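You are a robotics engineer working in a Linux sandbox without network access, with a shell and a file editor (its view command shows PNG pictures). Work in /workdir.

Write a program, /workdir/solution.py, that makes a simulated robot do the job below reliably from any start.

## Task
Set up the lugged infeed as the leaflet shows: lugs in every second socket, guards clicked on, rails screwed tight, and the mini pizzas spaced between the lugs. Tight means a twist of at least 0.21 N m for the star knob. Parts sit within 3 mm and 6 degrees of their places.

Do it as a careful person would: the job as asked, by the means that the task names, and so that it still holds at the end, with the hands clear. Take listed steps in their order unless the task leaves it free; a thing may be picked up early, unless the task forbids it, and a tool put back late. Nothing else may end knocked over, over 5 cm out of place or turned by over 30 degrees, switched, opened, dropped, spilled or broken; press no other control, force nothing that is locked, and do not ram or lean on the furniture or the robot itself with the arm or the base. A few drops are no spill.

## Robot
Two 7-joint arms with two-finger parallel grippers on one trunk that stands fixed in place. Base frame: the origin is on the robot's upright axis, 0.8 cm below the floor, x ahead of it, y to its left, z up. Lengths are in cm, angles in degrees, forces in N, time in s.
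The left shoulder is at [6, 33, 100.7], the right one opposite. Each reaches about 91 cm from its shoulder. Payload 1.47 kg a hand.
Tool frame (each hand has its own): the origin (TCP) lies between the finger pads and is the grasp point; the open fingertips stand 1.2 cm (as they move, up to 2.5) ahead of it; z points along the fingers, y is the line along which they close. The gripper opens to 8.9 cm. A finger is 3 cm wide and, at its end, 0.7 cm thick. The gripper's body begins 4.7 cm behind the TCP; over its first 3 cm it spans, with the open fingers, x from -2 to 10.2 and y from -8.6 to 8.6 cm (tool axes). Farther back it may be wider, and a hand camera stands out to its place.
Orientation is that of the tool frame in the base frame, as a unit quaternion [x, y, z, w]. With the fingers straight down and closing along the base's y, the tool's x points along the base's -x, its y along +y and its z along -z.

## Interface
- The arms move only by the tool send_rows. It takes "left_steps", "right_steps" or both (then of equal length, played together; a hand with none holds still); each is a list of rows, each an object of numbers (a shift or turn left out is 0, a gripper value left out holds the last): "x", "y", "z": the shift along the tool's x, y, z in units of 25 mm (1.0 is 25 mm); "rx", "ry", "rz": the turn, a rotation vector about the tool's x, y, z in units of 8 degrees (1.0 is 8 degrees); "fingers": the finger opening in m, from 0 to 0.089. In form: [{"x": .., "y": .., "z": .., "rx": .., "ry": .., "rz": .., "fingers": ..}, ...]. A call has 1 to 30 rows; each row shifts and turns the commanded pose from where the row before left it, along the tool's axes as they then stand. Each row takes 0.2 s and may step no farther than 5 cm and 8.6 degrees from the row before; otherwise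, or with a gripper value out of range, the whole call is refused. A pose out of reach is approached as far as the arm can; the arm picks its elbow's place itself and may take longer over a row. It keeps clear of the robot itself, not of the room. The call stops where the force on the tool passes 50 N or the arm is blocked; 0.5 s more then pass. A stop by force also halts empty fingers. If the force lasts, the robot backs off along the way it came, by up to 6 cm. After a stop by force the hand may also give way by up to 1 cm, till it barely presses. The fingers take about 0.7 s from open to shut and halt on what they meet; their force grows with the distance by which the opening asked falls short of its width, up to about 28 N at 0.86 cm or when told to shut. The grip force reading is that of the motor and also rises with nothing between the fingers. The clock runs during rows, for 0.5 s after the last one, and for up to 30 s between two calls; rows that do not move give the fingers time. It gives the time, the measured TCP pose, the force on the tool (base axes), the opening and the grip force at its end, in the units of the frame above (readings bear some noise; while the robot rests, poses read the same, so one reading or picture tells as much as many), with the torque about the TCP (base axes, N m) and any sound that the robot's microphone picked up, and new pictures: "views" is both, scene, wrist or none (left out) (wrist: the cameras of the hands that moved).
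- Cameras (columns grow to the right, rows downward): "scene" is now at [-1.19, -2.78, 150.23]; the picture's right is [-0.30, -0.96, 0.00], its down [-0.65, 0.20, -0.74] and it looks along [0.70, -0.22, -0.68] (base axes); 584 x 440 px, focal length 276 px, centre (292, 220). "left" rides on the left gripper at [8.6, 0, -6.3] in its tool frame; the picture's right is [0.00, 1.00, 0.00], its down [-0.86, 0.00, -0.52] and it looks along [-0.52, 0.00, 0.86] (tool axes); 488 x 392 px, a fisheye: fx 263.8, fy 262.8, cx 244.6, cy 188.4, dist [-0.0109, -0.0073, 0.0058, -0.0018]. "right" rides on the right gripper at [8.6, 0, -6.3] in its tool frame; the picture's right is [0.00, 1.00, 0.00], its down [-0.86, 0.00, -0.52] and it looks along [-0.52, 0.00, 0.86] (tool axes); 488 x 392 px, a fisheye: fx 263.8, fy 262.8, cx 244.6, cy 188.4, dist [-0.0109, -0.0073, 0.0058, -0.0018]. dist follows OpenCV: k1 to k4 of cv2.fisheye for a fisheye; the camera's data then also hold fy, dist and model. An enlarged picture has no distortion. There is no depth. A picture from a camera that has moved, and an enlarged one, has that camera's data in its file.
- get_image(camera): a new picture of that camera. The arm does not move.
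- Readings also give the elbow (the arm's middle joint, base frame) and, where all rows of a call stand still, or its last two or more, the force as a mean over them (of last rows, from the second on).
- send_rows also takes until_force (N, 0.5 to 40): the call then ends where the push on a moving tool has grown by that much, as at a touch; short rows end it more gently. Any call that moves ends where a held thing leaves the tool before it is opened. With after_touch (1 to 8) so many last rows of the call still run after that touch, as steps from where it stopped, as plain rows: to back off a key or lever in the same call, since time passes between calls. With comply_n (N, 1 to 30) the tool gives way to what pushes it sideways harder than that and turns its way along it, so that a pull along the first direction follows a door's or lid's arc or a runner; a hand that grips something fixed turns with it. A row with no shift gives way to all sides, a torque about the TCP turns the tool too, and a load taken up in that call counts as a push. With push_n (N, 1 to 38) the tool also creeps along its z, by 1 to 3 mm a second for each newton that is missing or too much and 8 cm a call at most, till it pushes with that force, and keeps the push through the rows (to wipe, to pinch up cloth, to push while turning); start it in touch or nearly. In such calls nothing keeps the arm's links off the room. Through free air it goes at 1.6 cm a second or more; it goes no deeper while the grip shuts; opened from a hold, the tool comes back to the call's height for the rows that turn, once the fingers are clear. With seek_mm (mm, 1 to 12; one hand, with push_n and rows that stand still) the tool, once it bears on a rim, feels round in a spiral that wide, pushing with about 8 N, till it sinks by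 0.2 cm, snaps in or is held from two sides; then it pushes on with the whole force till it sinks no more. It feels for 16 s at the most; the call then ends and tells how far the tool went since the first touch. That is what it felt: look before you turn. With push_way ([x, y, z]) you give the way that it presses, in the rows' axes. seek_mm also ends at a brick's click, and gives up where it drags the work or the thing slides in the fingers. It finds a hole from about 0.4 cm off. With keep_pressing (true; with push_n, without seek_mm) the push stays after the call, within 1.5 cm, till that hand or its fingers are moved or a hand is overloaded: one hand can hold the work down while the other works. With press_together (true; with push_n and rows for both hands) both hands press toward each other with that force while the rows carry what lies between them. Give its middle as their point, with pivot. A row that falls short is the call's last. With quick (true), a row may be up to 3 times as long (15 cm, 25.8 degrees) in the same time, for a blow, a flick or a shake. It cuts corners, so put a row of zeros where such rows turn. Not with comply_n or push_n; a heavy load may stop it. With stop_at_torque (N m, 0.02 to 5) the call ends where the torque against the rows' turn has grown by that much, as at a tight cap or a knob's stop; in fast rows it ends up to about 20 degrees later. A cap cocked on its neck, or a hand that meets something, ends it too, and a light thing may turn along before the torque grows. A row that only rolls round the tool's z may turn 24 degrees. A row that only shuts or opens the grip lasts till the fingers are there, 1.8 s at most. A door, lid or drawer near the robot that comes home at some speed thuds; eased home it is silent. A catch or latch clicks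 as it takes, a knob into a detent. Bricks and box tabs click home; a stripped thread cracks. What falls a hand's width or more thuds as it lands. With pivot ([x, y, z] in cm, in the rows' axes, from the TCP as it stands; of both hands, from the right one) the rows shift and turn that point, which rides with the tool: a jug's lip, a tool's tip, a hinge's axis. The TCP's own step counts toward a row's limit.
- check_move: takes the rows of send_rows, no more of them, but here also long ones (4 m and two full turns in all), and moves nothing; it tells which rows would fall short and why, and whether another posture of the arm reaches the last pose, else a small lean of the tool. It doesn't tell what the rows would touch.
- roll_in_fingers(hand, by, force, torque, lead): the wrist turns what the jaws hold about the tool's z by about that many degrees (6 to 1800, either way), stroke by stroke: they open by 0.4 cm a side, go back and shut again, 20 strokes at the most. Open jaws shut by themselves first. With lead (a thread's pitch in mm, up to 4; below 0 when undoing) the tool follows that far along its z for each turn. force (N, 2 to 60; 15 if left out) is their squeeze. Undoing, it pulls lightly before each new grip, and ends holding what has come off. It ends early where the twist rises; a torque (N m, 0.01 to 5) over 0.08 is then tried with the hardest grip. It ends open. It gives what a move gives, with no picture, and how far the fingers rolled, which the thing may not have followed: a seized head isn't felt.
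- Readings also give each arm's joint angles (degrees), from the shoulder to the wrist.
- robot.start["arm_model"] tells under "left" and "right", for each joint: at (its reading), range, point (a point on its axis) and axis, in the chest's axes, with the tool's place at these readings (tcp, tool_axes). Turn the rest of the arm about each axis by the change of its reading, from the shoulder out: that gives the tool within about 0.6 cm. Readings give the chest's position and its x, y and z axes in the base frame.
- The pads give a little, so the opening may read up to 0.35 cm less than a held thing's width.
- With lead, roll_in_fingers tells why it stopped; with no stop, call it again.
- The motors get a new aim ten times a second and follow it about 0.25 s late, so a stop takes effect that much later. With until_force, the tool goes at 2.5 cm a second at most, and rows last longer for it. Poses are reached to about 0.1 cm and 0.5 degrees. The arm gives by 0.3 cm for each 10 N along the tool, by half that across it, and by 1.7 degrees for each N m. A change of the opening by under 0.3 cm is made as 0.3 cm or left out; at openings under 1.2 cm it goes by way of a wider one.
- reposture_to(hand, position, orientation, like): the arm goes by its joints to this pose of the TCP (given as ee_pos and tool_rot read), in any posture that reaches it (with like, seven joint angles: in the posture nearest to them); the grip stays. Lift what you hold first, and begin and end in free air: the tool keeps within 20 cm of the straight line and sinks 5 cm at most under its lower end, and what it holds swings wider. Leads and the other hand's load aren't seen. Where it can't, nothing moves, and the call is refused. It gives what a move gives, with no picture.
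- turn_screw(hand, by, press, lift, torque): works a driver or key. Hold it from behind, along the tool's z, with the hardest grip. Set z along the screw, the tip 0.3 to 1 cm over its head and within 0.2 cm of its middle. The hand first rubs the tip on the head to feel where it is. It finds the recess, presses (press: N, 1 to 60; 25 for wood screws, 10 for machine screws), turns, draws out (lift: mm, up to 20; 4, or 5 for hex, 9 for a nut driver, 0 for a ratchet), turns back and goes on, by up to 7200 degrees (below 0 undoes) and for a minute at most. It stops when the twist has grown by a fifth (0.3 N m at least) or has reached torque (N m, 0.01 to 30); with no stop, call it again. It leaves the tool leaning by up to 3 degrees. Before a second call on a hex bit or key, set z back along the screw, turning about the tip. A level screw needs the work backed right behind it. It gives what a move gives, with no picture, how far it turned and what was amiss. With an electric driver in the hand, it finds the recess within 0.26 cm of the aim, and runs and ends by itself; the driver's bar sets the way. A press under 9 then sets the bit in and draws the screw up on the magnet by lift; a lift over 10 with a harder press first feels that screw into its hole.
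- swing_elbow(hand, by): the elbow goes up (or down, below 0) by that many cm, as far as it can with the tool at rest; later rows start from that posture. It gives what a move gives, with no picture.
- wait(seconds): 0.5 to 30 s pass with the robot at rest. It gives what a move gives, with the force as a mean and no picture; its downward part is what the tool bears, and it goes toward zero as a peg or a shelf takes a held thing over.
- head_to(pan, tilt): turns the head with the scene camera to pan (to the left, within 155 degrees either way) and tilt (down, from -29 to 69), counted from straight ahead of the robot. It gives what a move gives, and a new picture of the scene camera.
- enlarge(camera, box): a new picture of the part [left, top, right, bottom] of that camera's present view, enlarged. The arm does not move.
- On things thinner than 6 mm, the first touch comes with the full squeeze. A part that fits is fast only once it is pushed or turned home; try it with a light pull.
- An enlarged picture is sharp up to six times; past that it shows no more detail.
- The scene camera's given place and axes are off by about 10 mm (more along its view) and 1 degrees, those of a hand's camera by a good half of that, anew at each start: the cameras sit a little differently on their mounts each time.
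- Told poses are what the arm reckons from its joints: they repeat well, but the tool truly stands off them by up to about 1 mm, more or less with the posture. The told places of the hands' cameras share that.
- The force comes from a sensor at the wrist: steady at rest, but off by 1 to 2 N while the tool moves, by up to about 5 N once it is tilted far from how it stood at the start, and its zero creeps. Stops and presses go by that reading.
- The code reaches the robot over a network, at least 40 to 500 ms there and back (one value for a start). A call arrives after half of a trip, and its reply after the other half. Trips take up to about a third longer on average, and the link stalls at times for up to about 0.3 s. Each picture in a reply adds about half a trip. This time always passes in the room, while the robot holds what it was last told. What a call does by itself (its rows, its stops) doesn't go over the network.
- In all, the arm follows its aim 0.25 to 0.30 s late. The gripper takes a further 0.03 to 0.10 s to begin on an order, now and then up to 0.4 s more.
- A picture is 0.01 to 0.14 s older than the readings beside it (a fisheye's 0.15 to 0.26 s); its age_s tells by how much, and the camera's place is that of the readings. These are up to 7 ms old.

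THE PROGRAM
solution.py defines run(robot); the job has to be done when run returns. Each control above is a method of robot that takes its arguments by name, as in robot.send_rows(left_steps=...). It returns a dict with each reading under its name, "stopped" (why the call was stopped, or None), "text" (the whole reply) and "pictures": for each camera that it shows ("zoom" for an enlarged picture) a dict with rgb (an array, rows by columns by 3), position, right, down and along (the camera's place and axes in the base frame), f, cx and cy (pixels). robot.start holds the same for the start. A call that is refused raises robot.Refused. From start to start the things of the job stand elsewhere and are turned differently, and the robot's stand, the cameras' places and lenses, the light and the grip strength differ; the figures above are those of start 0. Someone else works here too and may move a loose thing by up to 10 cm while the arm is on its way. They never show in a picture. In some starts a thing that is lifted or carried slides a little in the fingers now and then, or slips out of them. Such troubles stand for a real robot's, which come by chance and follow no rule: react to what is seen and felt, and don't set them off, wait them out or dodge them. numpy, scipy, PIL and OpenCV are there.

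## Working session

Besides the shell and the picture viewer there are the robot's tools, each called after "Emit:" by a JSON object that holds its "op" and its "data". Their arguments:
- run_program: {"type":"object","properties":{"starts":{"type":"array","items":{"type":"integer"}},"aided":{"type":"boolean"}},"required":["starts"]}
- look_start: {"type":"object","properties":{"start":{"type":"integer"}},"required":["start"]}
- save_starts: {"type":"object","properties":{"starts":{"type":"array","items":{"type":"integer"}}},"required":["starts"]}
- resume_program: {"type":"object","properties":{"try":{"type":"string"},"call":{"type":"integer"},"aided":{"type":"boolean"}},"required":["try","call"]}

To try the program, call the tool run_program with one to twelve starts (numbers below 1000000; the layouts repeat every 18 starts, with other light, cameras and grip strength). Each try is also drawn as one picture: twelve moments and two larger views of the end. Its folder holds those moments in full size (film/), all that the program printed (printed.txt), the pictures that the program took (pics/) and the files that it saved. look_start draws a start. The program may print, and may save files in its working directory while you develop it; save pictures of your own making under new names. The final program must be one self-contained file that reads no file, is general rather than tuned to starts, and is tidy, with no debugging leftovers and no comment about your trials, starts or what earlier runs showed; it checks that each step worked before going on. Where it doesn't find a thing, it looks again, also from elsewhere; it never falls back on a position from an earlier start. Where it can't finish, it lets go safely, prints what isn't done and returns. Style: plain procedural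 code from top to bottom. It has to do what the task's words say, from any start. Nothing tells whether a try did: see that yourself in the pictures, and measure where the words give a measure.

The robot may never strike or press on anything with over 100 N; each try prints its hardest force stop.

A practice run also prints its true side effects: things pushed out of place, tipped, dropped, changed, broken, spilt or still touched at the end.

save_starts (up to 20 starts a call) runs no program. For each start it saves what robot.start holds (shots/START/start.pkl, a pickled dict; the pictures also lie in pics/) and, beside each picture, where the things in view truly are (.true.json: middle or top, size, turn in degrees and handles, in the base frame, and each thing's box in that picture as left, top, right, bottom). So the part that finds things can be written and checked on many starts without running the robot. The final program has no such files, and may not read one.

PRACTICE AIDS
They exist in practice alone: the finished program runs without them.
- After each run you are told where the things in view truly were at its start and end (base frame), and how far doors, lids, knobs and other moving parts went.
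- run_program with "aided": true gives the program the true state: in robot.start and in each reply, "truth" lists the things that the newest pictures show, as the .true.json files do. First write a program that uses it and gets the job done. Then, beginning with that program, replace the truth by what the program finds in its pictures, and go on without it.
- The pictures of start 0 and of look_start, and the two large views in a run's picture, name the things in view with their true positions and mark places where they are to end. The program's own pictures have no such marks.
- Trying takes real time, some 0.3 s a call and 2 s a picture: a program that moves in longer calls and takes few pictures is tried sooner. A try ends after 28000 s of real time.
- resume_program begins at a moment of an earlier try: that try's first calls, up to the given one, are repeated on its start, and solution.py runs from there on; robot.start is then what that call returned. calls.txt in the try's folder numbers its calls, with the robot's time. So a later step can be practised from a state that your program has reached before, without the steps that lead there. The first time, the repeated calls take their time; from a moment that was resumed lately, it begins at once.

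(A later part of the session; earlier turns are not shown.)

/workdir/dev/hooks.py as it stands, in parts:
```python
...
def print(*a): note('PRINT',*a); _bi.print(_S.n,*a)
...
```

Emit:
{"op": "resume_program", "data": {"try": "049_start313", "call": 902}}

```text
start 313: the program ran to its end; ended at 1467 s after 0 calls; force stops 1, the hardest at 50 N; side effects: none; picture: runs/052_start313/film.png
truly, at the start (base frame, cm): pusher lug middle [59.2, 31.6, 77.1], turned -93.0 degrees; pusher lug middle [58.9, 26.6, 77.1], turned -93.0 degrees; pusher lug middle [63.7, 31.4, 77.1], turned -93.0 degrees; pusher lug middle [63.4, 26.4, 77.1], turned -93.0 degrees; pusher lug middle [68.2, 31.2, 77.1], turned -93.0 degrees; pusher lug middle [67.9, 26.2, 77.1], turned -93.0 degrees; guide rail middle [83.8, 17.0, 74.9], turned -100.0 degrees; guide rail middle [79.6, -34.5, 74.9], turned -87.0 degrees; pepperoni mini pizza middle [51.6, -50.8, 75.8], turned -86.0 degrees; spinach mini pizza middle [68.1, -57.7, 75.8], turned -36.0 degrees; pepperoni mini pizza middle [52.1, -58.8, 75.8], turned 14.0 degrees; spinach mini pizza middle [59.6, -50.3, 75.8], turned 64.0 degrees; pepperoni mini pizza middle [67.6, -49.7, 75.8], turned 114.0 degrees; sprocket guard middle [51.3, 8.2, 75.2], turned -98.0 degrees; sprocket guard middle [51.8, -26.7, 75.2], turned -102.0 degrees; star knob middle [54.7, 1.1, 75.5], turned 167.0 degrees
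truly, at the end (base frame, cm): pusher lug middle [66.9, 14.2, 79.8], turned -93.0 degrees; pusher lug middle [65.5, -15.7, 79.8], turned -93.0 degrees; pusher lug middle [66.4, 4.3, 79.8], turned -93.0 degrees; pusher lug middle [65.0, -25.7, 79.8], turned -92.0 degrees; pusher lug middle [66.0, -5.7, 79.8], turned -93.0 degrees; pusher lug middle [64.6, -35.7, 79.8], turned -93.0 degrees; guide rail middle [60.1, -10.4, 79.9], turned -92.0 degrees; guide rail middle [71.3, -10.9, 79.9], turned 88.0 degrees; pepperoni mini pizza middle [51.6, -50.8, 75.8], turned -86.0 degrees; spinach mini pizza middle [68.1, -57.7, 75.8], turned -36.0 degrees; pepperoni mini pizza middle [52.1, -58.8, 75.8], turned 14.0 degrees; spinach mini pizza middle [59.6, -50.3, 75.8], turned 64.0 degrees; pepperoni mini pizza middle [67.6, -49.7, 75.8], turned 114.0 degrees; sprocket guard middle [67.1, 18.1, 80.2], turned -93.0 degrees; sprocket guard middle [64.4, -39.6, 80.2], turned -93.0 degrees; star knob middle [72.9, 4.0, 81.1], turned 57.0 degrees
None
time: 1466.6
left_ee_pos: [72.6, 3.81, 83.91]
left_tool_rot: [0.962, 0.235, 0.137, -0.035]
left_wrist_force: [-0.2, -0.1, 0.8]
left_torque: [-0.02, 0.03, 0.0]
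left_opening: 4.36
left_grip_force: 0.1
left_joint angles: [34.2, 54.5, -12.4, 60.6, -3.9, 56.3, 57.1]
left_elbow: [28.79, 18.9, 113.51]
right_ee_pos: [30.33, -74.41, 100.7]
right_tool_rot: [0.868, -0.497, 0.0, 0.0]
right_wrist_force: [0.5, -0.4, -0.7]
right_torque: [0.04, 0.11, 0.02]
right_opening: 4.43
right_grip_force: 0.1
right_joint angles: [-52.7, 0.7, -6.9, 109.5, 0.1, 69.8, 0.0]
right_elbow: [8.89, -37.82, 129.89]
left joints allow a turn about the tool's z of: [250.0, -130.0]
chest position: [-0.0, -0.02, 100.7]
chest axes: [[1.0, 0.0, 0.0], [0.0, 1.0, 0.0], [0.0, 0.0, 1.0]]
head pan, tilt: [-8.4, 49.9]
stops so far: 1, the hardest at 50 N
```

Emit:
{"op": "resume_program", "data": {"try": "049_start313", "call": 901}}

```text
start 313: the program ran to its end; ended at 1465 s after 0 calls; force stops 1, the hardest at 50 N; side effects: none; picture: runs/053_start313/film.png
truly, at the start (base frame, cm): pusher lug middle [59.2, 31.6, 77.1], turned -93.0 degrees; pusher lug middle [58.9, 26.6, 77.1], turned -93.0 degrees; pusher lug middle [63.7, 31.4, 77.1], turned -93.0 degrees; pusher lug middle [63.4, 26.4, 77.1], turned -93.0 degrees; pusher lug middle [68.2, 31.2, 77.1], turned -93.0 degrees; pusher lug middle [67.9, 26.2, 77.1], turned -93.0 degrees; guide rail middle [83.8, 17.0, 74.9], turned -100.0 degrees; guide rail middle [79.6, -34.5, 74.9], turned -87.0 degrees; pepperoni mini pizza middle [51.6, -50.8, 75.8], turned -86.0 degrees; spinach mini pizza middle [68.1, -57.7, 75.8], turned -36.0 degrees; pepperoni mini pizza middle [52.1, -58.8, 75.8], turned 14.0 degrees; spinach mini pizza middle [59.6, -50.3, 75.8], turned 64.0 degrees; pepperoni mini pizza middle [67.6, -49.7, 75.8], turned 114.0 degrees; sprocket guard middle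 [51.3, 8.2, 75.2], turned -98.0 degrees; sprocket guard middle [51.8, -26.7, 75.2], turned -102.0 degrees; star knob middle [54.7, 1.1, 75.5], turned 167.0 degrees
truly, at the end (base frame, cm): pusher lug middle [66.9, 14.2, 79.8], turned -93.0 degrees; pusher lug middle [65.5, -15.7, 79.8], turned -93.0 degrees; pusher lug middle [66.4, 4.3, 79.8], turned -93.0 degrees; pusher lug middle [65.0, -25.7, 79.8], turned -92.0 degrees; pusher lug middle [66.0, -5.7, 79.8], turned -93.0 degrees; pusher lug middle [64.6, -35.7, 79.8], turned -93.0 degrees; guide rail middle [60.1, -10.4, 79.9], turned -92.0 degrees; guide rail middle [71.3, -10.9, 79.9], turned 88.0 degrees; pepperoni mini pizza middle [51.6, -50.8, 75.8], turned -86.0 degrees; spinach mini pizza middle [68.1, -57.7, 75.8], turned -36.0 degrees; pepperoni mini pizza middle [52.1, -58.8, 75.8], turned 14.0 degrees; spinach mini pizza middle [59.6, -50.3, 75.8], turned 64.0 degrees; pepperoni mini pizza middle [67.6, -49.7, 75.8], turned 114.0 degrees; sprocket guard middle [67.1, 18.1, 80.2], turned -93.0 degrees; sprocket guard middle [64.4, -39.6, 80.2], turned -93.0 degrees; star knob middle [72.9, 4.0, 81.1], turned 57.0 degrees
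None
time: 1465.0
left_ee_pos: [72.64, 3.93, 83.74]
left_tool_rot: [0.962, 0.235, 0.137, -0.035]
left_wrist_force: [-0.4, -0.1, 1.0]
left_torque: [-0.01, 0.0, 0.0]
left_opening: 4.36
left_grip_force: 0.1
left_joint angles: [34.1, 54.6, -12.4, 60.8, -3.9, 56.1, 57.0]
left_elbow: [28.89, 18.9, 113.51]
right_ee_pos: [30.33, -74.41, 100.7]
right_tool_rot: [0.868, -0.497, 0.0, 0.0]
right_wrist_force: [0.4, -0.4, -0.7]
right_torque: [0.04, 0.09, 0.02]
right_opening: 4.43
right_grip_force: 0.1
right_joint angles: [-52.7, 0.7, -6.9, 109.5, 0.1, 69.8, 0.0]
right_elbow: [8.89, -37.82, 129.89]
left joints allow a turn about the tool's z of: [250.0, -130.0]
chest position: [-0.0, -0.02, 100.7]
chest axes: [[1.0, 0.0, 0.0], [0.0, 1.0, 0.0], [0.0, 0.0, 1.0]]
head pan, tilt: [-8.4, 49.9]
stops so far: 1, the hardest at 50 N
```

Emit:
{"op": "resume_program", "data": {"try": "049_start313", "call": 900}}

```text
start 313: the program ran to its end; ended at 1461 s after 0 calls; force stops 1, the hardest at 50 N; side effects: none; picture: runs/054_start313/film.png
truly, at the start (base frame, cm): pusher lug middle [59.2, 31.6, 77.1], turned -93.0 degrees; pusher lug middle [58.9, 26.6, 77.1], turned -93.0 degrees; pusher lug middle [63.7, 31.4, 77.1], turned -93.0 degrees; pusher lug middle [63.4, 26.4, 77.1], turned -93.0 degrees; pusher lug middle [68.2, 31.2, 77.1], turned -93.0 degrees; pusher lug middle [67.9, 26.2, 77.1], turned -93.0 degrees; guide rail middle [83.8, 17.0, 74.9], turned -100.0 degrees; guide rail middle [79.6, -34.5, 74.9], turned -87.0 degrees; pepperoni mini pizza middle [51.6, -50.8, 75.8], turned -86.0 degrees; spinach mini pizza middle [68.1, -57.7, 75.8], turned -36.0 degrees; pepperoni mini pizza middle [52.1, -58.8, 75.8], turned 14.0 degrees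; spinach mini pizza middle [59.6, -50.3, 75.8], turned 64.0 degrees; pepperoni mini pizza middle [67.6, -49.7, 75.8], turned 114.0 degrees; sprocket guard middle [51.3, 8.2, 75.2], turned -98.0 degrees; sprocket guard middle [51.8, -26.7, 75.2], turned -102.0 degrees; star knob middle [54.7, 1.1, 75.5], turned 167.0 degrees
truly, at the end (base frame, cm): pusher lug middle [66.9, 14.2, 79.8], turned -93.0 degrees; pusher lug middle [65.5, -15.7, 79.8], turned -93.0 degrees; pusher lug middle [66.4, 4.3, 79.8], turned -93.0 degrees; pusher lug middle [65.0, -25.7, 79.8], turned -92.0 degrees; pusher lug middle [66.0, -5.7, 79.8], turned -93.0 degrees; pusher lug middle [64.6, -35.7, 79.8], turned -93.0 degrees; guide rail middle [60.1, -10.4, 79.9], turned -92.0 degrees; guide rail middle [71.3, -10.9, 79.9], turned 88.0 degrees; pepperoni mini pizza middle [51.6, -50.8, 75.8], turned -86.0 degrees; spinach mini pizza middle [68.1, -57.7, 75.8], turned -36.0 degrees; pepperoni mini pizza middle [52.1, -58.8, 75.8], turned 14.0 degrees; spinach mini pizza middle [59.6, -50.3, 75.8], turned 64.0 degrees; pepperoni mini pizza middle [67.6, -49.7, 75.8], turned 114.0 degrees; sprocket guard middle [67.1, 18.1, 80.2], turned -93.0 degrees; sprocket guard middle [64.4, -39.6, 80.2], turned -93.0 degrees; star knob middle [72.9, 4.0, 81.1], turned 57.0 degrees
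None
time: 1460.5
left_ee_pos: [72.86, 4.21, 83.74]
left_tool_rot: [-0.685, 0.715, -0.096, -0.102]
left_wrist_force: [0.1, -0.7, 1.1]
left_mean force: [0.48, -0.79, 1.78]
left_torque: [0.13, 0.01, -0.02]
left_opening: 4.36
left_grip_force: 0.1
left_joint angles: [7.8, 63.4, 25.8, 46.9, -8.0, 67.8, -70.7]
left_elbow: [33.7, 26.89, 109.6]
right_ee_pos: [30.3, -74.4, 100.71]
right_tool_rot: [0.868, -0.497, 0.0, 0.0]
right_wrist_force: [0.5, -0.1, -0.6]
right_mean force: [0.43, -0.11, -0.65]
right_torque: [0.0, 0.11, 0.02]
right_opening: 4.43
right_grip_force: 0.0
right_joint angles: [-52.7, 0.7, -6.9, 109.5, 0.1, 69.8, 0.0]
right_elbow: [8.9, -37.8, 129.9]
left joints allow a turn about the tool's z of: [110.0, -260.0]
chest position: [-0.0, -0.02, 100.7]
chest axes: [[1.0, 0.0, 0.0], [0.0, 1.0, 0.0], [0.0, 0.0, 1.0]]
head pan, tilt: [-8.4, 49.9]
stops so far: 1, the hardest at 50 N
```

Emit:
{"op": "resume_program", "data": {"try": "049_start313", "call": 531}}

```text
start 313: the program ran to its end; ended at 862 s after 0 calls; force stops 0; side effects: none; picture: runs/055_start313/film.png
truly, at the start (base frame, cm): pusher lug middle [59.2, 31.6, 77.1], turned -93.0 degrees; pusher lug middle [58.9, 26.6, 77.1], turned -93.0 degrees; pusher lug middle [63.7, 31.4, 77.1], turned -93.0 degrees; pusher lug middle [63.4, 26.4, 77.1], turned -93.0 degrees; pusher lug middle [68.2, 31.2, 77.1], turned -93.0 degrees; pusher lug middle [67.9, 26.2, 77.1], turned -93.0 degrees; guide rail middle [83.8, 17.0, 74.9], turned -100.0 degrees; guide rail middle [79.6, -34.5, 74.9], turned -87.0 degrees; pepperoni mini pizza middle [51.6, -50.8, 75.8], turned -86.0 degrees; spinach mini pizza middle [68.1, -57.7, 75.8], turned -36.0 degrees; pepperoni mini pizza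 middle [52.1, -58.8, 75.8], turned 14.0 degrees; spinach mini pizza middle [59.6, -50.3, 75.8], turned 64.0 degrees; pepperoni mini pizza middle [67.6, -49.7, 75.8], turned 114.0 degrees; sprocket guard middle [51.3, 8.2, 75.2], turned -98.0 degrees; sprocket guard middle [51.8, -26.7, 75.2], turned -102.0 degrees; star knob middle [54.7, 1.1, 75.5], turned 167.0 degrees
truly, at the end (base frame, cm): pusher lug middle [66.9, 14.2, 79.8], turned -93.0 degrees; pusher lug middle [65.5, -15.7, 79.8], turned -93.0 degrees; pusher lug middle [66.4, 4.3, 79.8], turned -93.0 degrees; pusher lug middle [65.0, -25.7, 79.8], turned -92.0 degrees; pusher lug middle [66.0, -5.7, 79.8], turned -93.0 degrees; pusher lug middle [64.6, -35.7, 79.8], turned -93.0 degrees; guide rail middle [60.1, -10.4, 79.9], turned -92.0 degrees; guide rail middle [71.3, -10.9, 79.9], turned 88.0 degrees; pepperoni mini pizza middle [51.6, -50.8, 75.8], turned -86.0 degrees; pepperoni mini pizza middle [52.1, -58.8, 75.8], turned 14.0 degrees; pepperoni mini pizza middle [67.6, -49.7, 75.8], turned 114.0 degrees; sprocket guard middle [67.1, 18.1, 80.2], turned -93.0 degrees; sprocket guard middle [64.4, -39.6, 80.2], turned -93.0 degrees; star knob middle [54.7, 1.1, 75.5], turned 167.0 degrees; star knob middle [50.9, -8.0, 75.5], turned 44.0 degrees; star knob middle [51.6, 19.6, 75.5], turned 133.0 degrees
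None
time: 862.4
left_ee_pos: [40.68, 66.2, 100.73]
left_tool_rot: [0.928, 0.371, -0.001, -0.001]
left_wrist_force: [0.8, -0.2, 0.4]
left_mean force: [0.89, -0.21, 0.37]
left_torque: [0.02, 0.12, -0.01]
left_opening: 2.56
left_grip_force: 0.1
left_joint angles: [-40.6, 0.8, -3.1, 109.3, -0.1, 70.0, -0.1]
left_elbow: [10.1, 36.89, 129.9]
right_ee_pos: [71.64, -25.95, 84.4]
right_tool_rot: [-0.242, 0.97, 0.001, 0.002]
right_wrist_force: [0.8, 0.0, 0.0]
right_mean force: [0.51, 0.19, -0.26]
right_torque: [0.01, 0.14, 0.01]
right_opening: 4.36
right_grip_force: 0.0
right_joint angles: [26.0, 49.0, -31.2, 71.7, 25.5, 65.8, 145.3]
right_elbow: [29.7, -24.5, 116.5]
right joints allow a turn about the tool's z of: [30.0, -350.0]
chest position: [-0.0, -0.02, 100.7]
chest axes: [[1.0, 0.0, 0.0], [0.0, 1.0, 0.0], [0.0, 0.0, 1.0]]
head pan, tilt: [-8.4, 49.9]
```

Emit:
{"op": "resume_program", "data": {"try": "049_start313", "call": 650}}

```text
start 313: the program ran to its end; ended at 1039 s after 0 calls; force stops 0; side effects: none; picture: runs/056_start313/film.png
truly, at the start (base frame, cm): pusher lug middle [59.2, 31.6, 77.1], turned -93.0 degrees; pusher lug middle [58.9, 26.6, 77.1], turned -93.0 degrees; pusher lug middle [63.7, 31.4, 77.1], turned -93.0 degrees; pusher lug middle [63.4, 26.4, 77.1], turned -93.0 degrees; pusher lug middle [68.2, 31.2, 77.1], turned -93.0 degrees; pusher lug middle [67.9, 26.2, 77.1], turned -93.0 degrees; guide rail middle [83.8, 17.0, 74.9], turned -100.0 degrees; guide rail middle [79.6, -34.5, 74.9], turned -87.0 degrees; pepperoni mini pizza middle [51.6, -50.8, 75.8], turned -86.0 degrees; spinach mini pizza middle [68.1, -57.7, 75.8], turned -36.0 degrees; pepperoni mini pizza middle [52.1, -58.8, 75.8],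 turned 14.0 degrees; spinach mini pizza middle [59.6, -50.3, 75.8], turned 64.0 degrees; pepperoni mini pizza middle [67.6, -49.7, 75.8], turned 114.0 degrees; sprocket guard middle [51.3, 8.2, 75.2], turned -98.0 degrees; sprocket guard middle [51.8, -26.7, 75.2], turned -102.0 degrees; star knob middle [54.7, 1.1, 75.5], turned 167.0 degrees
truly, at the end (base frame, cm): pusher lug middle [66.9, 14.2, 79.8], turned -93.0 degrees; pusher lug middle [65.5, -15.7, 79.8], turned -93.0 degrees; pusher lug middle [66.4, 4.3, 79.8], turned -93.0 degrees; pusher lug middle [65.0, -25.7, 79.8], turned -92.0 degrees; pusher lug middle [66.0, -5.7, 79.8], turned -93.0 degrees; pusher lug middle [64.6, -35.7, 79.8], turned -93.0 degrees; guide rail middle [60.1, -10.4, 79.9], turned -92.0 degrees; guide rail middle [71.3, -10.9, 79.9], turned 88.0 degrees; pepperoni mini pizza middle [51.6, -50.8, 75.8], turned -86.0 degrees; spinach mini pizza middle [68.1, -57.7, 75.8], turned -36.0 degrees; pepperoni mini pizza middle [52.1, -58.8, 75.8], turned 14.0 degrees; spinach mini pizza middle [59.6, -50.3, 75.8], turned 64.0 degrees; pepperoni mini pizza middle [67.6, -49.7, 75.8], turned 114.0 degrees; sprocket guard middle [67.1, 18.1, 80.2], turned -93.0 degrees; sprocket guard middle [64.4, -39.6, 80.2], turned -93.0 degrees; star knob middle [54.7, 1.1, 75.5], turned 167.0 degrees
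None
time: 1039.2
left_ee_pos: [40.68, 66.2, 100.73]
left_tool_rot: [0.928, 0.371, -0.001, -0.001]
left_wrist_force: [0.7, -0.4, 0.4]
left_mean force: [0.65, -0.34, 0.34]
left_torque: [0.05, 0.1, -0.02]
left_opening: 2.56
left_grip_force: 0.1
left_joint angles: [-40.5, 0.8, -3.2, 109.3, -0.1, 70.0, -0.1]
left_elbow: [10.1, 36.89, 129.9]
right_ee_pos: [71.37, -26.19, 83.3]
right_tool_rot: [0.927, 0.376, -0.004, -0.002]
right_wrist_force: [0.6, -0.2, -0.4]
right_mean force: [0.26, -0.05, -0.59]
right_torque: [0.02, 0.11, 0.0]
right_opening: 4.32
right_grip_force: 0.0
right_joint angles: [3.3, 45.6, 3.9, 72.9, -3.1, 62.2, -36.7]
right_elbow: [30.5, -31.2, 117.5]
right joints allow a turn about the tool's z of: [230.0, -150.0]
chest position: [-0.0, -0.02, 100.7]
chest axes: [[1.0, 0.0, 0.0], [0.0, 1.0, 0.0], [0.0, 0.0, 1.0]]
head pan, tilt: [-8.4, 49.9]
```

Emit:
{"op": "resume_program", "data": {"try": "049_start313", "call": 673}}

```text
start 313: the program ran to its end; ended at 1076 s after 0 calls; force stops 1, the hardest at 50 N; side effects: lug knob is still touched; picture: runs/057_start313/film.png
truly, at the start (base frame, cm): pusher lug middle [59.2, 31.6, 77.1], turned -93.0 degrees; pusher lug middle [58.9, 26.6, 77.1], turned -93.0 degrees; pusher lug middle [63.7, 31.4, 77.1], turned -93.0 degrees; pusher lug middle [63.4, 26.4, 77.1], turned -93.0 degrees; pusher lug middle [68.2, 31.2, 77.1], turned -93.0 degrees; pusher lug middle [67.9, 26.2, 77.1], turned -93.0 degrees; guide rail middle [83.8, 17.0, 74.9], turned -100.0 degrees; guide rail middle [79.6, -34.5, 74.9], turned -87.0 degrees; pepperoni mini pizza middle [51.6, -50.8, 75.8], turned -86.0 degrees; spinach mini pizza middle [68.1, -57.7, 75.8], turned -36.0 degrees; pepperoni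 mini pizza middle [52.1, -58.8, 75.8], turned 14.0 degrees; spinach mini pizza middle [59.6, -50.3, 75.8], turned 64.0 degrees; pepperoni mini pizza middle [67.6, -49.7, 75.8], turned 114.0 degrees; sprocket guard middle [51.3, 8.2, 75.2], turned -98.0 degrees; sprocket guard middle [51.8, -26.7, 75.2], turned -102.0 degrees; star knob middle [54.7, 1.1, 75.5], turned 167.0 degrees
truly, at the end (base frame, cm): pusher lug middle [66.9, 14.2, 79.8], turned -93.0 degrees; pusher lug middle [65.5, -15.7, 79.8], turned -93.0 degrees; pusher lug middle [66.4, 4.3, 79.8], turned -93.0 degrees; pusher lug middle [65.0, -25.7, 79.8], turned -92.0 degrees; pusher lug middle [66.0, -5.7, 79.8], turned -93.0 degrees; pusher lug middle [64.6, -35.7, 79.8], turned -93.0 degrees; guide rail middle [60.1, -10.4, 79.9], turned -92.0 degrees; guide rail middle [71.3, -10.9, 79.9], turned 88.0 degrees; pepperoni mini pizza middle [51.6, -50.8, 75.8], turned -86.0 degrees; spinach mini pizza middle [68.1, -57.7, 75.8], turned -36.0 degrees; pepperoni mini pizza middle [52.1, -58.8, 75.8], turned 14.0 degrees; spinach mini pizza middle [59.6, -50.3, 75.8], turned 64.0 degrees; pepperoni mini pizza middle [67.6, -49.7, 75.8], turned 114.0 degrees; sprocket guard middle [67.1, 18.1, 80.2], turned -93.0 degrees; sprocket guard middle [64.4, -39.6, 80.2], turned -93.0 degrees; star knob middle [54.7, 1.1, 75.5], turned 167.0 degrees
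None
time: 1076.2
left_ee_pos: [40.69, 66.2, 100.73]
left_tool_rot: [0.928, 0.371, -0.001, -0.001]
left_wrist_force: [0.6, -0.1, 0.5]
left_mean force: [0.6, -0.18, 0.51]
left_torque: [0.01, 0.08, -0.01]
left_opening: 2.56
left_grip_force: 0.1
left_joint angles: [-40.5, 0.8, -3.2, 109.3, -0.1, 70.0, -0.1]
left_elbow: [10.1, 36.89, 129.9]
right_ee_pos: [58.52, -25.52, 84.28]
right_tool_rot: [0.722, 0.692, 0.001, 0.0]
right_wrist_force: [3.6, -0.1, 1.0]
right_mean force: [2.48, -0.04, 0.06]
right_torque: [-0.02, 0.12, 0.0]
right_opening: 3.1
right_grip_force: 28.0
right_joint angles: [-1.2, 20.4, 10.0, 112.5, -4.5, 47.4, -76.4]
right_elbow: [21.1, -32.4, 126.4]
right joints allow a turn about the tool's z of: [290.0, -130.0]
chest position: [-0.0, -0.02, 100.7]
chest axes: [[1.0, 0.0, 0.0], [0.0, 1.0, 0.0], [0.0, 0.0, 1.0]]
head pan, tilt: [-8.4, 49.9]
stops so far: 1, the hardest at 50 N
```

Emit:
{"op": "resume_program", "data": {"try": "049_start313", "call": 667}}

```text
start 313: the program ran to its end; ended at 1066 s after 0 calls; force stops 1, the hardest at 50 N; side effects: lug knob is still touched; picture: runs/058_start313/film.png
truly, at the start (base frame, cm): pusher lug middle [59.2, 31.6, 77.1], turned -93.0 degrees; pusher lug middle [58.9, 26.6, 77.1], turned -93.0 degrees; pusher lug middle [63.7, 31.4, 77.1], turned -93.0 degrees; pusher lug middle [63.4, 26.4, 77.1], turned -93.0 degrees; pusher lug middle [68.2, 31.2, 77.1], turned -93.0 degrees; pusher lug middle [67.9, 26.2, 77.1], turned -93.0 degrees; guide rail middle [83.8, 17.0, 74.9], turned -100.0 degrees; guide rail middle [79.6, -34.5, 74.9], turned -87.0 degrees; pepperoni mini pizza middle [51.6, -50.8, 75.8], turned -86.0 degrees; spinach mini pizza middle [68.1, -57.7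, 75.8], turned -36.0 degrees; pepperoni mini pizza middle [52.1, -58.8, 75.8], turned 14.0 degrees; spinach mini pizza middle [59.6, -50.3, 75.8], turned 64.0 degrees; pepperoni mini pizza middle [67.6, -49.7, 75.8], turned 114.0 degrees; sprocket guard middle [51.3, 8.2, 75.2], turned -98.0 degrees; sprocket guard middle [51.8, -26.7, 75.2], turned -102.0 degrees; star knob middle [54.7, 1.1, 75.5], turned 167.0 degrees
truly, at the end (base frame, cm): pusher lug middle [66.9, 14.2, 79.8], turned -93.0 degrees; pusher lug middle [65.5, -15.7, 79.8], turned -93.0 degrees; pusher lug middle [66.4, 4.3, 79.8], turned -93.0 degrees; pusher lug middle [65.0, -25.7, 79.8], turned -92.0 degrees; pusher lug middle [66.0, -5.7, 79.8], turned -93.0 degrees; pusher lug middle [64.6, -35.7, 79.8], turned -93.0 degrees; guide rail middle [60.1, -10.4, 79.9], turned -92.0 degrees; guide rail middle [71.3, -10.9, 79.9], turned 88.0 degrees; pepperoni mini pizza middle [51.6, -50.8, 75.8], turned -86.0 degrees; spinach mini pizza middle [68.1, -57.7, 75.8], turned -36.0 degrees; pepperoni mini pizza middle [52.1, -58.8, 75.8], turned 14.0 degrees; spinach mini pizza middle [59.6, -50.3, 75.8], turned 64.0 degrees; pepperoni mini pizza middle [67.6, -49.7, 75.8], turned 114.0 degrees; sprocket guard middle [67.1, 18.1, 80.2], turned -93.0 degrees; sprocket guard middle [64.4, -39.6, 80.2], turned -93.0 degrees; star knob middle [54.7, 1.1, 75.5], turned 167.0 degrees
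stopped in row 7 (right hand): the force on the tool changed by as much as was asked; the commanded pose now lies on the row's line, as far along as the tool got
time: 1065.9
left_ee_pos: [40.68, 66.2, 100.73]
left_tool_rot: [0.928, 0.371, -0.001, -0.001]
left_wrist_force: [0.6, -0.2, 0.5]
left_torque: [0.02, 0.08, -0.01]
left_opening: 2.56
left_grip_force: 0.1
left_joint angles: [-40.5, 0.8, -3.2, 109.3, -0.1, 70.0, -0.1]
left_elbow: [10.09, 36.9, 129.91]
right_ee_pos: [58.36, -25.51, 84.51]
right_tool_rot: [0.971, 0.239, 0.0, 0.008]
right_wrist_force: [-0.9, -0.2, -1.7]
right_torque: [-0.06, 0.1, 0.01]
right_opening: 3.13
right_grip_force: 27.6
right_joint angles: [9.6, 19.5, -1.2, 112.9, -0.7, 47.4, -18.7]
right_elbow: [20.49, -30.72, 126.59]
right joints allow a turn about the tool's z of: [230.0, -190.0]
chest position: [-0.0, -0.02, 100.7]
chest axes: [[1.0, 0.0, 0.0], [0.0, 1.0, 0.0], [0.0, 0.0, 1.0]]
head pan, tilt: [-8.4, 49.9]
stops so far: 1, the hardest at 50 N
stopped in row 7 (right hand): the force on the tool changed by as much as
```

```bash
cd /workdir && cat > solution.py <<'E'
def run(robot):
    s=robot.start
    print(s["stopped"], [l for l in s["text"].splitlines() if l.startswith(("stops","right_ee","right_wr","right_op","heard"))])
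E
```

```text
(no output)
```

Emit:
{"op": "resume_program", "data": {"try": "049_start313", "call": 666}}

```text
start 313: the program ran to its end; ended at 1064 s after 0 calls; force stops 1, the hardest at 50 N; side effects: lug knob is still touched; picture: runs/059_start313/film.png
truly, at the start (base frame, cm): pusher lug middle [59.2, 31.6, 77.1], turned -93.0 degrees; pusher lug middle [58.9, 26.6, 77.1], turned -93.0 degrees; pusher lug middle [63.7, 31.4, 77.1], turned -93.0 degrees; pusher lug middle [63.4, 26.4, 77.1], turned -93.0 degrees; pusher lug middle [68.2, 31.2, 77.1], turned -93.0 degrees; pusher lug middle [67.9, 26.2, 77.1], turned -93.0 degrees; guide rail middle [83.8, 17.0, 74.9], turned -100.0 degrees; guide rail middle [79.6, -34.5, 74.9], turned -87.0 degrees; pepperoni mini pizza middle [51.6, -50.8, 75.8], turned -86.0 degrees; spinach mini pizza middle [68.1, -57.7, 75.8], turned -36.0 degrees; pepperoni mini pizza middle [52.1, -58.8, 75.8], turned 14.0 degrees; spinach mini pizza middle [59.6, -50.3, 75.8], turned 64.0 degrees; pepperoni mini pizza middle [67.6, -49.7, 75.8], turned 114.0 degrees; sprocket guard middle [51.3, 8.2, 75.2], turned -98.0 degrees; sprocket guard middle [51.8, -26.7, 75.2], turned -102.0 degrees; star knob middle [54.7, 1.1, 75.5], turned 167.0 degrees
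truly, at the end (base frame, cm): pusher lug middle [66.9, 14.2, 79.8], turned -93.0 degrees; pusher lug middle [65.5, -15.7, 79.8], turned -93.0 degrees; pusher lug middle [66.4, 4.3, 79.8], turned -93.0 degrees; pusher lug middle [65.0, -25.7, 79.8], turned -92.0 degrees; pusher lug middle [66.0, -5.7, 79.8], turned -93.0 degrees; pusher lug middle [64.6, -35.7, 79.8], turned -93.0 degrees; guide rail middle [60.1, -10.4, 79.9], turned -92.0 degrees; guide rail middle [71.3, -10.9, 79.9], turned 88.0 degrees; pepperoni mini pizza middle [51.6, -50.8, 75.8], turned -86.0 degrees; spinach mini pizza middle [68.1, -57.7, 75.8], turned -36.0 degrees; pepperoni mini pizza middle [52.1, -58.8, 75.8], turned 14.0 degrees; spinach mini pizza middle [59.6, -50.3, 75.8], turned 64.0 degrees; pepperoni mini pizza middle [67.6, -49.7, 75.8], turned 114.0 degrees; sprocket guard middle [67.1, 18.1, 80.2], turned -93.0 degrees; sprocket guard middle [64.4, -39.6, 80.2], turned -93.0 degrees; star knob middle [54.7, 1.1, 75.5], turned 167.0 degrees
None ['right_ee_pos: [58.36, -25.52, 84.51]', 'right_wrist_force: [-7.0, -0.6, 4.4]', 'right_opening: 3.13', 'stops so far: 1, the hardest at 50 N']
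```

Emit:
{"op": "resume_program", "data": {"try": "049_start313", "call": 658}}

```text
start 313: the program ran to its end; ended at 1050 s after 0 calls; force stops 0; side effects: lug knob is still touched; picture: runs/060_start313/film.png
truly, at the start (base frame, cm): pusher lug middle [59.2, 31.6, 77.1], turned -93.0 degrees; pusher lug middle [58.9, 26.6, 77.1], turned -93.0 degrees; pusher lug middle [63.7, 31.4, 77.1], turned -93.0 degrees; pusher lug middle [63.4, 26.4, 77.1], turned -93.0 degrees; pusher lug middle [68.2, 31.2, 77.1], turned -93.0 degrees; pusher lug middle [67.9, 26.2, 77.1], turned -93.0 degrees; guide rail middle [83.8, 17.0, 74.9], turned -100.0 degrees; guide rail middle [79.6, -34.5, 74.9], turned -87.0 degrees; pepperoni mini pizza middle [51.6, -50.8, 75.8], turned -86.0 degrees; spinach mini pizza middle [68.1, -57.7, 75.8], turned -36.0 degrees; pepperoni mini pizza middle [52.1, -58.8, 75.8], turned 14.0 degrees; spinach mini pizza middle [59.6, -50.3, 75.8], turned 64.0 degrees; pepperoni mini pizza middle [67.6, -49.7, 75.8], turned 114.0 degrees; sprocket guard middle [51.3, 8.2, 75.2], turned -98.0 degrees; sprocket guard middle [51.8, -26.7, 75.2], turned -102.0 degrees; star knob middle [54.7, 1.1, 75.5], turned 167.0 degrees
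truly, at the end (base frame, cm): pusher lug middle [66.9, 14.2, 79.8], turned -93.0 degrees; pusher lug middle [65.5, -15.7, 79.8], turned -93.0 degrees; pusher lug middle [66.4, 4.3, 79.8], turned -93.0 degrees; pusher lug middle [65.0, -25.7, 79.8], turned -92.0 degrees; pusher lug middle [66.0, -5.7, 79.8], turned -93.0 degrees; pusher lug middle [64.6, -35.7, 79.8], turned -93.0 degrees; guide rail middle [60.1, -10.4, 79.9], turned -92.0 degrees; guide rail middle [71.3, -10.9, 79.9], turned 88.0 degrees; pepperoni mini pizza middle [51.6, -50.8, 75.8], turned -86.0 degrees; spinach mini pizza middle [68.1, -57.7, 75.8], turned -36.0 degrees; pepperoni mini pizza middle [52.1, -58.8, 75.8], turned 14.0 degrees; spinach mini pizza middle [59.6, -50.3, 75.8], turned 64.0 degrees; pepperoni mini pizza middle [67.6, -49.7, 75.8], turned 114.0 degrees; sprocket guard middle [67.1, 18.1, 80.2], turned -93.0 degrees; sprocket guard middle [64.4, -39.6, 80.2], turned -93.0 degrees; star knob middle [54.7, 1.1, 75.5], turned 167.0 degrees
None ['right_ee_pos: [50.81, -8.07, 78.15]', 'right_wrist_force: [0.5, -0.4, -0.2]', 'right_opening: 3.1']
```

Emit:
{"op": "resume_program", "data": {"try": "049_start313", "call": 661}}

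```text
start 313: the program ran to its end; ended at 1057 s after 0 calls; force stops 0; side effects: lug knob is still touched; picture: runs/061_start313/film.png
truly, at the start (base frame, cm): pusher lug middle [59.2, 31.6, 77.1], turned -93.0 degrees; pusher lug middle [58.9, 26.6, 77.1], turned -93.0 degrees; pusher lug middle [63.7, 31.4, 77.1], turned -93.0 degrees; pusher lug middle [63.4, 26.4, 77.1], turned -93.0 degrees; pusher lug middle [68.2, 31.2, 77.1], turned -93.0 degrees; pusher lug middle [67.9, 26.2, 77.1], turned -93.0 degrees; guide rail middle [83.8, 17.0, 74.9], turned -100.0 degrees; guide rail middle [79.6, -34.5, 74.9], turned -87.0 degrees; pepperoni mini pizza middle [51.6, -50.8, 75.8], turned -86.0 degrees; spinach mini pizza middle [68.1, -57.7, 75.8], turned -36.0 degrees; pepperoni mini pizza middle [52.1, -58.8, 75.8], turned 14.0 degrees; spinach mini pizza middle [59.6, -50.3, 75.8], turned 64.0 degrees; pepperoni mini pizza middle [67.6, -49.7, 75.8], turned 114.0 degrees; sprocket guard middle [51.3, 8.2, 75.2], turned -98.0 degrees; sprocket guard middle [51.8, -26.7, 75.2], turned -102.0 degrees; star knob middle [54.7, 1.1, 75.5], turned 167.0 degrees
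truly, at the end (base frame, cm): pusher lug middle [66.9, 14.2, 79.8], turned -93.0 degrees; pusher lug middle [65.5, -15.7, 79.8], turned -93.0 degrees; pusher lug middle [66.4, 4.3, 79.8], turned -93.0 degrees; pusher lug middle [65.0, -25.7, 79.8], turned -92.0 degrees; pusher lug middle [66.0, -5.7, 79.8], turned -93.0 degrees; pusher lug middle [64.6, -35.7, 79.8], turned -93.0 degrees; guide rail middle [60.1, -10.4, 79.9], turned -92.0 degrees; guide rail middle [71.3, -10.9, 79.9], turned 88.0 degrees; pepperoni mini pizza middle [51.6, -50.8, 75.8], turned -86.0 degrees; spinach mini pizza middle [68.1, -57.7, 75.8], turned -36.0 degrees; pepperoni mini pizza middle [52.1, -58.8, 75.8], turned 14.0 degrees; spinach mini pizza middle [59.6, -50.3, 75.8], turned 64.0 degrees; pepperoni mini pizza middle [67.6, -49.7, 75.8], turned 114.0 degrees; sprocket guard middle [67.1, 18.1, 80.2], turned -93.0 degrees; sprocket guard middle [64.4, -39.6, 80.2], turned -93.0 degrees; star knob middle [54.7, 1.1, 75.5], turned 167.0 degrees
None ['right_ee_pos: [58.4, -25.41, 85.92]', 'right_wrist_force: [0.2, 0.0, -0.8]', 'right_opening: 3.1']
```

Emit:
{"op": "resume_program", "data": {"try": "049_start313", "call": 665}}

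```text
start 313: the program ran to its end; ended at 1062 s after 0 calls; force stops 1, the hardest at 50 N; side effects: lug knob is still touched; picture: runs/062_start313/film.png
truly, at the start (base frame, cm): pusher lug middle [59.2, 31.6, 77.1], turned -93.0 degrees; pusher lug middle [58.9, 26.6, 77.1], turned -93.0 degrees; pusher lug middle [63.7, 31.4, 77.1], turned -93.0 degrees; pusher lug middle [63.4, 26.4, 77.1], turned -93.0 degrees; pusher lug middle [68.2, 31.2, 77.1], turned -93.0 degrees; pusher lug middle [67.9, 26.2, 77.1], turned -93.0 degrees; guide rail middle [83.8, 17.0, 74.9], turned -100.0 degrees; guide rail middle [79.6, -34.5, 74.9], turned -87.0 degrees; pepperoni mini pizza middle [51.6, -50.8, 75.8], turned -86.0 degrees; spinach mini pizza middle [68.1, -57.7, 75.8], turned -36.0 degrees; pepperoni mini pizza middle [52.1, -58.8, 75.8], turned 14.0 degrees; spinach mini pizza middle [59.6, -50.3, 75.8], turned 64.0 degrees; pepperoni mini pizza middle [67.6, -49.7, 75.8], turned 114.0 degrees; sprocket guard middle [51.3, 8.2, 75.2], turned -98.0 degrees; sprocket guard middle [51.8, -26.7, 75.2], turned -102.0 degrees; star knob middle [54.7, 1.1, 75.5], turned 167.0 degrees
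truly, at the end (base frame, cm): pusher lug middle [66.9, 14.2, 79.8], turned -93.0 degrees; pusher lug middle [65.5, -15.7, 79.8], turned -93.0 degrees; pusher lug middle [66.4, 4.3, 79.8], turned -93.0 degrees; pusher lug middle [65.0, -25.7, 79.8], turned -92.0 degrees; pusher lug middle [66.0, -5.7, 79.8], turned -93.0 degrees; pusher lug middle [64.6, -35.7, 79.8], turned -93.0 degrees; guide rail middle [60.1, -10.4, 79.9], turned -92.0 degrees; guide rail middle [71.3, -10.9, 79.9], turned 88.0 degrees; pepperoni mini pizza middle [51.6, -50.8, 75.8], turned -86.0 degrees; spinach mini pizza middle [68.1, -57.7, 75.8], turned -36.0 degrees; pepperoni mini pizza middle [52.1, -58.8, 75.8], turned 14.0 degrees; spinach mini pizza middle [59.6, -50.3, 75.8], turned 64.0 degrees; pepperoni mini pizza middle [67.6, -49.7, 75.8], turned 114.0 degrees; sprocket guard middle [67.1, 18.1, 80.2], turned -93.0 degrees; sprocket guard middle [64.4, -39.6, 80.2], turned -93.0 degrees; star knob middle [54.7, 1.1, 75.5], turned 167.0 degrees
None ['right_ee_pos: [58.52, -25.65, 84.54]', 'right_wrist_force: [-3.4, -2.1, 2.5]', 'right_opening: 3.13', 'stops so far: 1, the hardest at 50 N']
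```

Emit:
{"op": "resume_program", "data": {"try": "049_start313", "call": 664}}

```text
start 313: the program ran to its end; ended at 1061 s after 0 calls; force stops 1, the hardest at 50 N; side effects: lug knob is still touched; picture: runs/063_start313/film.png
truly, at the start (base frame, cm): pusher lug middle [59.2, 31.6, 77.1], turned -93.0 degrees; pusher lug middle [58.9, 26.6, 77.1], turned -93.0 degrees; pusher lug middle [63.7, 31.4, 77.1], turned -93.0 degrees; pusher lug middle [63.4, 26.4, 77.1], turned -93.0 degrees; pusher lug middle [68.2, 31.2, 77.1], turned -93.0 degrees; pusher lug middle [67.9, 26.2, 77.1], turned -93.0 degrees; guide rail middle [83.8, 17.0, 74.9], turned -100.0 degrees; guide rail middle [79.6, -34.5, 74.9], turned -87.0 degrees; pepperoni mini pizza middle [51.6, -50.8, 75.8], turned -86.0 degrees; spinach mini pizza middle [68.1, -57.7, 75.8], turned -36.0 degrees; pepperoni mini pizza middle [52.1, -58.8, 75.8], turned 14.0 degrees; spinach mini pizza middle [59.6, -50.3, 75.8], turned 64.0 degrees; pepperoni mini pizza middle [67.6, -49.7, 75.8], turned 114.0 degrees; sprocket guard middle [51.3, 8.2, 75.2], turned -98.0 degrees; sprocket guard middle [51.8, -26.7, 75.2], turned -102.0 degrees; star knob middle [54.7, 1.1, 75.5], turned 167.0 degrees
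truly, at the end (base frame, cm): pusher lug middle [66.9, 14.2, 79.8], turned -93.0 degrees; pusher lug middle [65.5, -15.7, 79.8], turned -93.0 degrees; pusher lug middle [66.4, 4.3, 79.8], turned -93.0 degrees; pusher lug middle [65.0, -25.7, 79.8], turned -92.0 degrees; pusher lug middle [66.0, -5.7, 79.8], turned -93.0 degrees; pusher lug middle [64.6, -35.7, 79.8], turned -93.0 degrees; guide rail middle [60.1, -10.4, 79.9], turned -92.0 degrees; guide rail middle [71.3, -10.9, 79.9], turned 88.0 degrees; pepperoni mini pizza middle [51.6, -50.8, 75.8], turned -86.0 degrees; spinach mini pizza middle [68.1, -57.7, 75.8], turned -36.0 degrees; pepperoni mini pizza middle [52.1, -58.8, 75.8], turned 14.0 degrees; spinach mini pizza middle [59.6, -50.3, 75.8], turned 64.0 degrees; pepperoni mini pizza middle [67.6, -49.7, 75.8], turned 114.0 degrees; sprocket guard middle [67.1, 18.1, 80.2], turned -93.0 degrees; sprocket guard middle [64.4, -39.6, 80.2], turned -93.0 degrees; star knob middle [54.7, 1.1, 75.5], turned 167.0 degrees
stopped in row 9 (right hand): the force on the tool passed its limit at 50 N (the readings are from after the stop); the commanded pose is now the measured one ['right_ee_pos: [58.52, -25.65, 84.54]', 'right_wrist_force: [-1.4, -2.1, -1.3]', 'right_opening: 3.13', 'stops so far: 1, the hardest at 50 N']
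```

```bash
cd /workdir && grep -h "STOP" runs/0*/log.txt | grep -v "torque grew" | grep -v "left the tool" | sed -E 's/^ *[0-9]+ +[0-9]+ +//; s/row [0-9]+/row N/; s/\((left|right) hand\)//' | cut -c1-110 | sort | uniq -c | sort -rn | head; grep -l "STOP.*50 N\|STOP.*force on the tool \(pass\|went\|was\|reach\)" runs/0*/log.txt | head -20; grep -c "> start_thread" runs/0*/log.txt | awk -F: '{s+=$2} END {print s}'
```

```text
     24 STOP stopped in row N : the arm was blocked; the commanded pose is now the measured one
      9 STOP stopped in row N : the arm was blocked (hand on something outside); the commanded pose is now the measure
      7 STOP stopped in row N : the force on the tool passed its limit at 50 N (the readings are from after the stop);
      4 STOP stopped in row N : the arm was blocked (forearm on something outside); the commanded pose is now the meas
      1 STOP stopped in row N : the force on the tool passed its limit at 71 N (the readings are from after the stop);
      1 STOP stopped in row N : the force on the tool passed its limit at 58 N (the readings are from after the stop);
      1 STOP stopped : the force on the tool passed its limit at 66 N (the readings are from after the stop); the comm
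runs/018_start11/log.txt
runs/018_start2/log.txt
runs/025_start36/log.txt
runs/025_start39/log.txt
runs/025_start40/log.txt
runs/025_start44/log.txt
runs/025_start46/log.txt
runs/038_start78/log.txt
runs/038_start79/log.txt
261
```

```bash
cd /workdir && for f in $(grep -l "passed its limit" runs/0*/log.txt); do echo == $f; grep -B1 -A1 "passed its limit" $f | cut -c1-190; done; grep -l "was blocked" runs/0*/log.txt | tr '\n' ' '
```

```text
== runs/018_start11/log.txt
 275    388     HEARD ['heard: snap']
 275    388     STOP stopped in row 4 (right hand): the force on the tool passed its limit at 50 N (the readings are from after the stop); the commanded pose is now the me
 278    391   inspect right guard(28.90,0.00,0.30 y-0.0 t0.0)  -> None 
== runs/018_start2/log.txt
 405    665    lower left (72.21,0.12,81.04 y-86.7 t164.0) 3 0.60  -> -0.09 at(-0.28,3.80,3.11 y0.2 t164.1) F[ 0.05 -0.9   1.4 ] T[0.11 0.03 0.03] w2.6 g0.1 J[ 19  64   8  48   8  62 -68]
 407    668     STOP stopped in row 1 (left hand): the force on the tool passed its limit at 50 N (the readings are from after the stop); the commanded pose is now the mea
 407    668    close_on left 1.40  -> None at(-0.39,3.69,3.15 y0.2 t164.1) F[-0.02 -0.3   0.7 ] T[0.21 0.04 0.05] w1.2 g27.7 J[ 18  64   9  48   8  62 -68]
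== runs/025_start36/log.txt
 796   1444    lower right (69.02,-28.09,81.31 y83.8 t180.0) 3 0.60  -> 0.05 at(10.01,4.48,2.93 y179.6 t179.7) F[ 0.17 -0.69 -0.1 ] T[ 0.06 -0.   -0.02] w2.56 g0.0 J[  4  41   1  84  -1  55 
 798   1446     STOP stopped in row 1 (right hand): the force on the tool passed its limit at 50 N (the readings are from after the stop); the commanded pose is now the me
 798   1446    close_on right 1.40  -> None at(10.02,4.39,2.96 y179.8 t179.5) F[ 0.15  0.52 -0.5 ] T[-0.03  0.03  0.  ] w1.2 g27.5 J[  4  41   1  84  -1  56 -79]
== runs/025_start39/log.txt
 581   1089     lower left (70.49,17.05,83.37 y-96.5 t172.0)  -> 0.06 at(-29.31,0.05,5.04 y-0.1 t172.0) F[ 0.71 -0.02  1.  ] T[-0.01  0.13  0.  ] w2.01 g0.2 J[  7  46   6  72   4  61 -87]
 582   1092     STOP stopped in row 10 (left hand): the force on the tool passed its limit at 50 N (the readings are from after the stop); the commanded pose is now the me
 587   1107   PRINT Trying again, since the guard did not click.
== runs/025_start40/log.txt
 504   1048     HEARD ['heard: snap']
 504   1048     STOP stopped in row 7 (right hand): the force on the tool passed its limit at 58 N (the readings are from after the stop); the commanded pose is now the me
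 507   1051   inspect . right guard(28.90,0.00,0.30 y-0.2 t0.0) False  -> None 
== runs/025_start44/log.txt
 314    507     lower right (66.40,-31.61,84.27 y89.4 t176.0)  -> 0.17 at(28.66,0.03,5.06 y-179.8 t176.0) F[ 0.31 -0.6   0.8 ] T[ 0.08  0.03 -0.01] w2.04 g0.2 J[  7  33  -6  92  -1  56 -86]
 315    508     STOP stopped in row 5 (right hand): the force on the tool passed its limit at 50 N (the readings are from after the stop); the commanded pose is now the me
 320    522   PRINT Trying again, since the guard did not click.
== runs/025_start46/log.txt
 742   1314     lower left (68.92,30.07,83.29 y-91.9 t172.0)  -> 0.13 at(-28.60,0.07,5.12 y-0.1 t172.2) F[-0.81  0.17  0.1 ] T[-0.05 -0.06 -0.01] w2.03 g0.1 J[ 13  40 -10  84  -2  58 -86]
 748   1330     STOP stopped in row 2 (left hand): the force on the tool passed its limit at 50 N (the readings are from after the stop); the commanded pose is now the mea
 748   1330   PRINT Trying again, since the guard did not click.
== runs/038_start78/log.txt
 759   1310   > tip_rail right rleg[right x15.0 c28 r0 end(25.19,17.72,-4.70 y-11.0 t0.0)] 
 760   1314    STOP stopped in row 14 (right hand): the force on the tool passed its limit at 50 N (the readings are from after the stop); the commanded pose is now the m
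 762   1316   let_go right 4.20  -> None at(38.40,7.53,0.64 y78.2 t109.7) F[ 2.75  1.9  -2.6 ] T[0.23 0.1  0.34] w4.16 g0.0 J[-16  64   8  95  -4 -49  -6]
== runs/038_start79/log.txt
1517   3013     STOP stopped in row 26 (right hand): the arm was blocked; the commanded pose is now the measured one
1523   3020      STOP stopped in row 4 (right hand): the force on the tool passed its limit at 71 N (the readings are from after the stop); the commanded pose is now the me
1524   3020      REFUSED reposture_to it found no way there; nothing moved
--
1537   3031       true [-14.96   6.49   2.18] 266.6 0
1540   3052      STOP stopped (right hand): the force on the tool passed its limit at 66 N (the readings are from after the stop); the commanded pose is now the measured on
1543   3053     REFUSED reposture_to it found no way there; nothing moved
runs/018_start9/log.txt runs/033_start59/log.txt runs/038_start73/log.txt runs/038_start75/log.txt runs/038_start78/log.txt runs/038_start79/log.txt runs/038_start80/log.txt 
```

```bash
cd /workdir && cat src/[a-y]_*.py > solution.py && cmp solution.py /tmp/solution_final2.py && cmp solution.py runs/049_start313/solution.py && echo same
```

```text
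same
```

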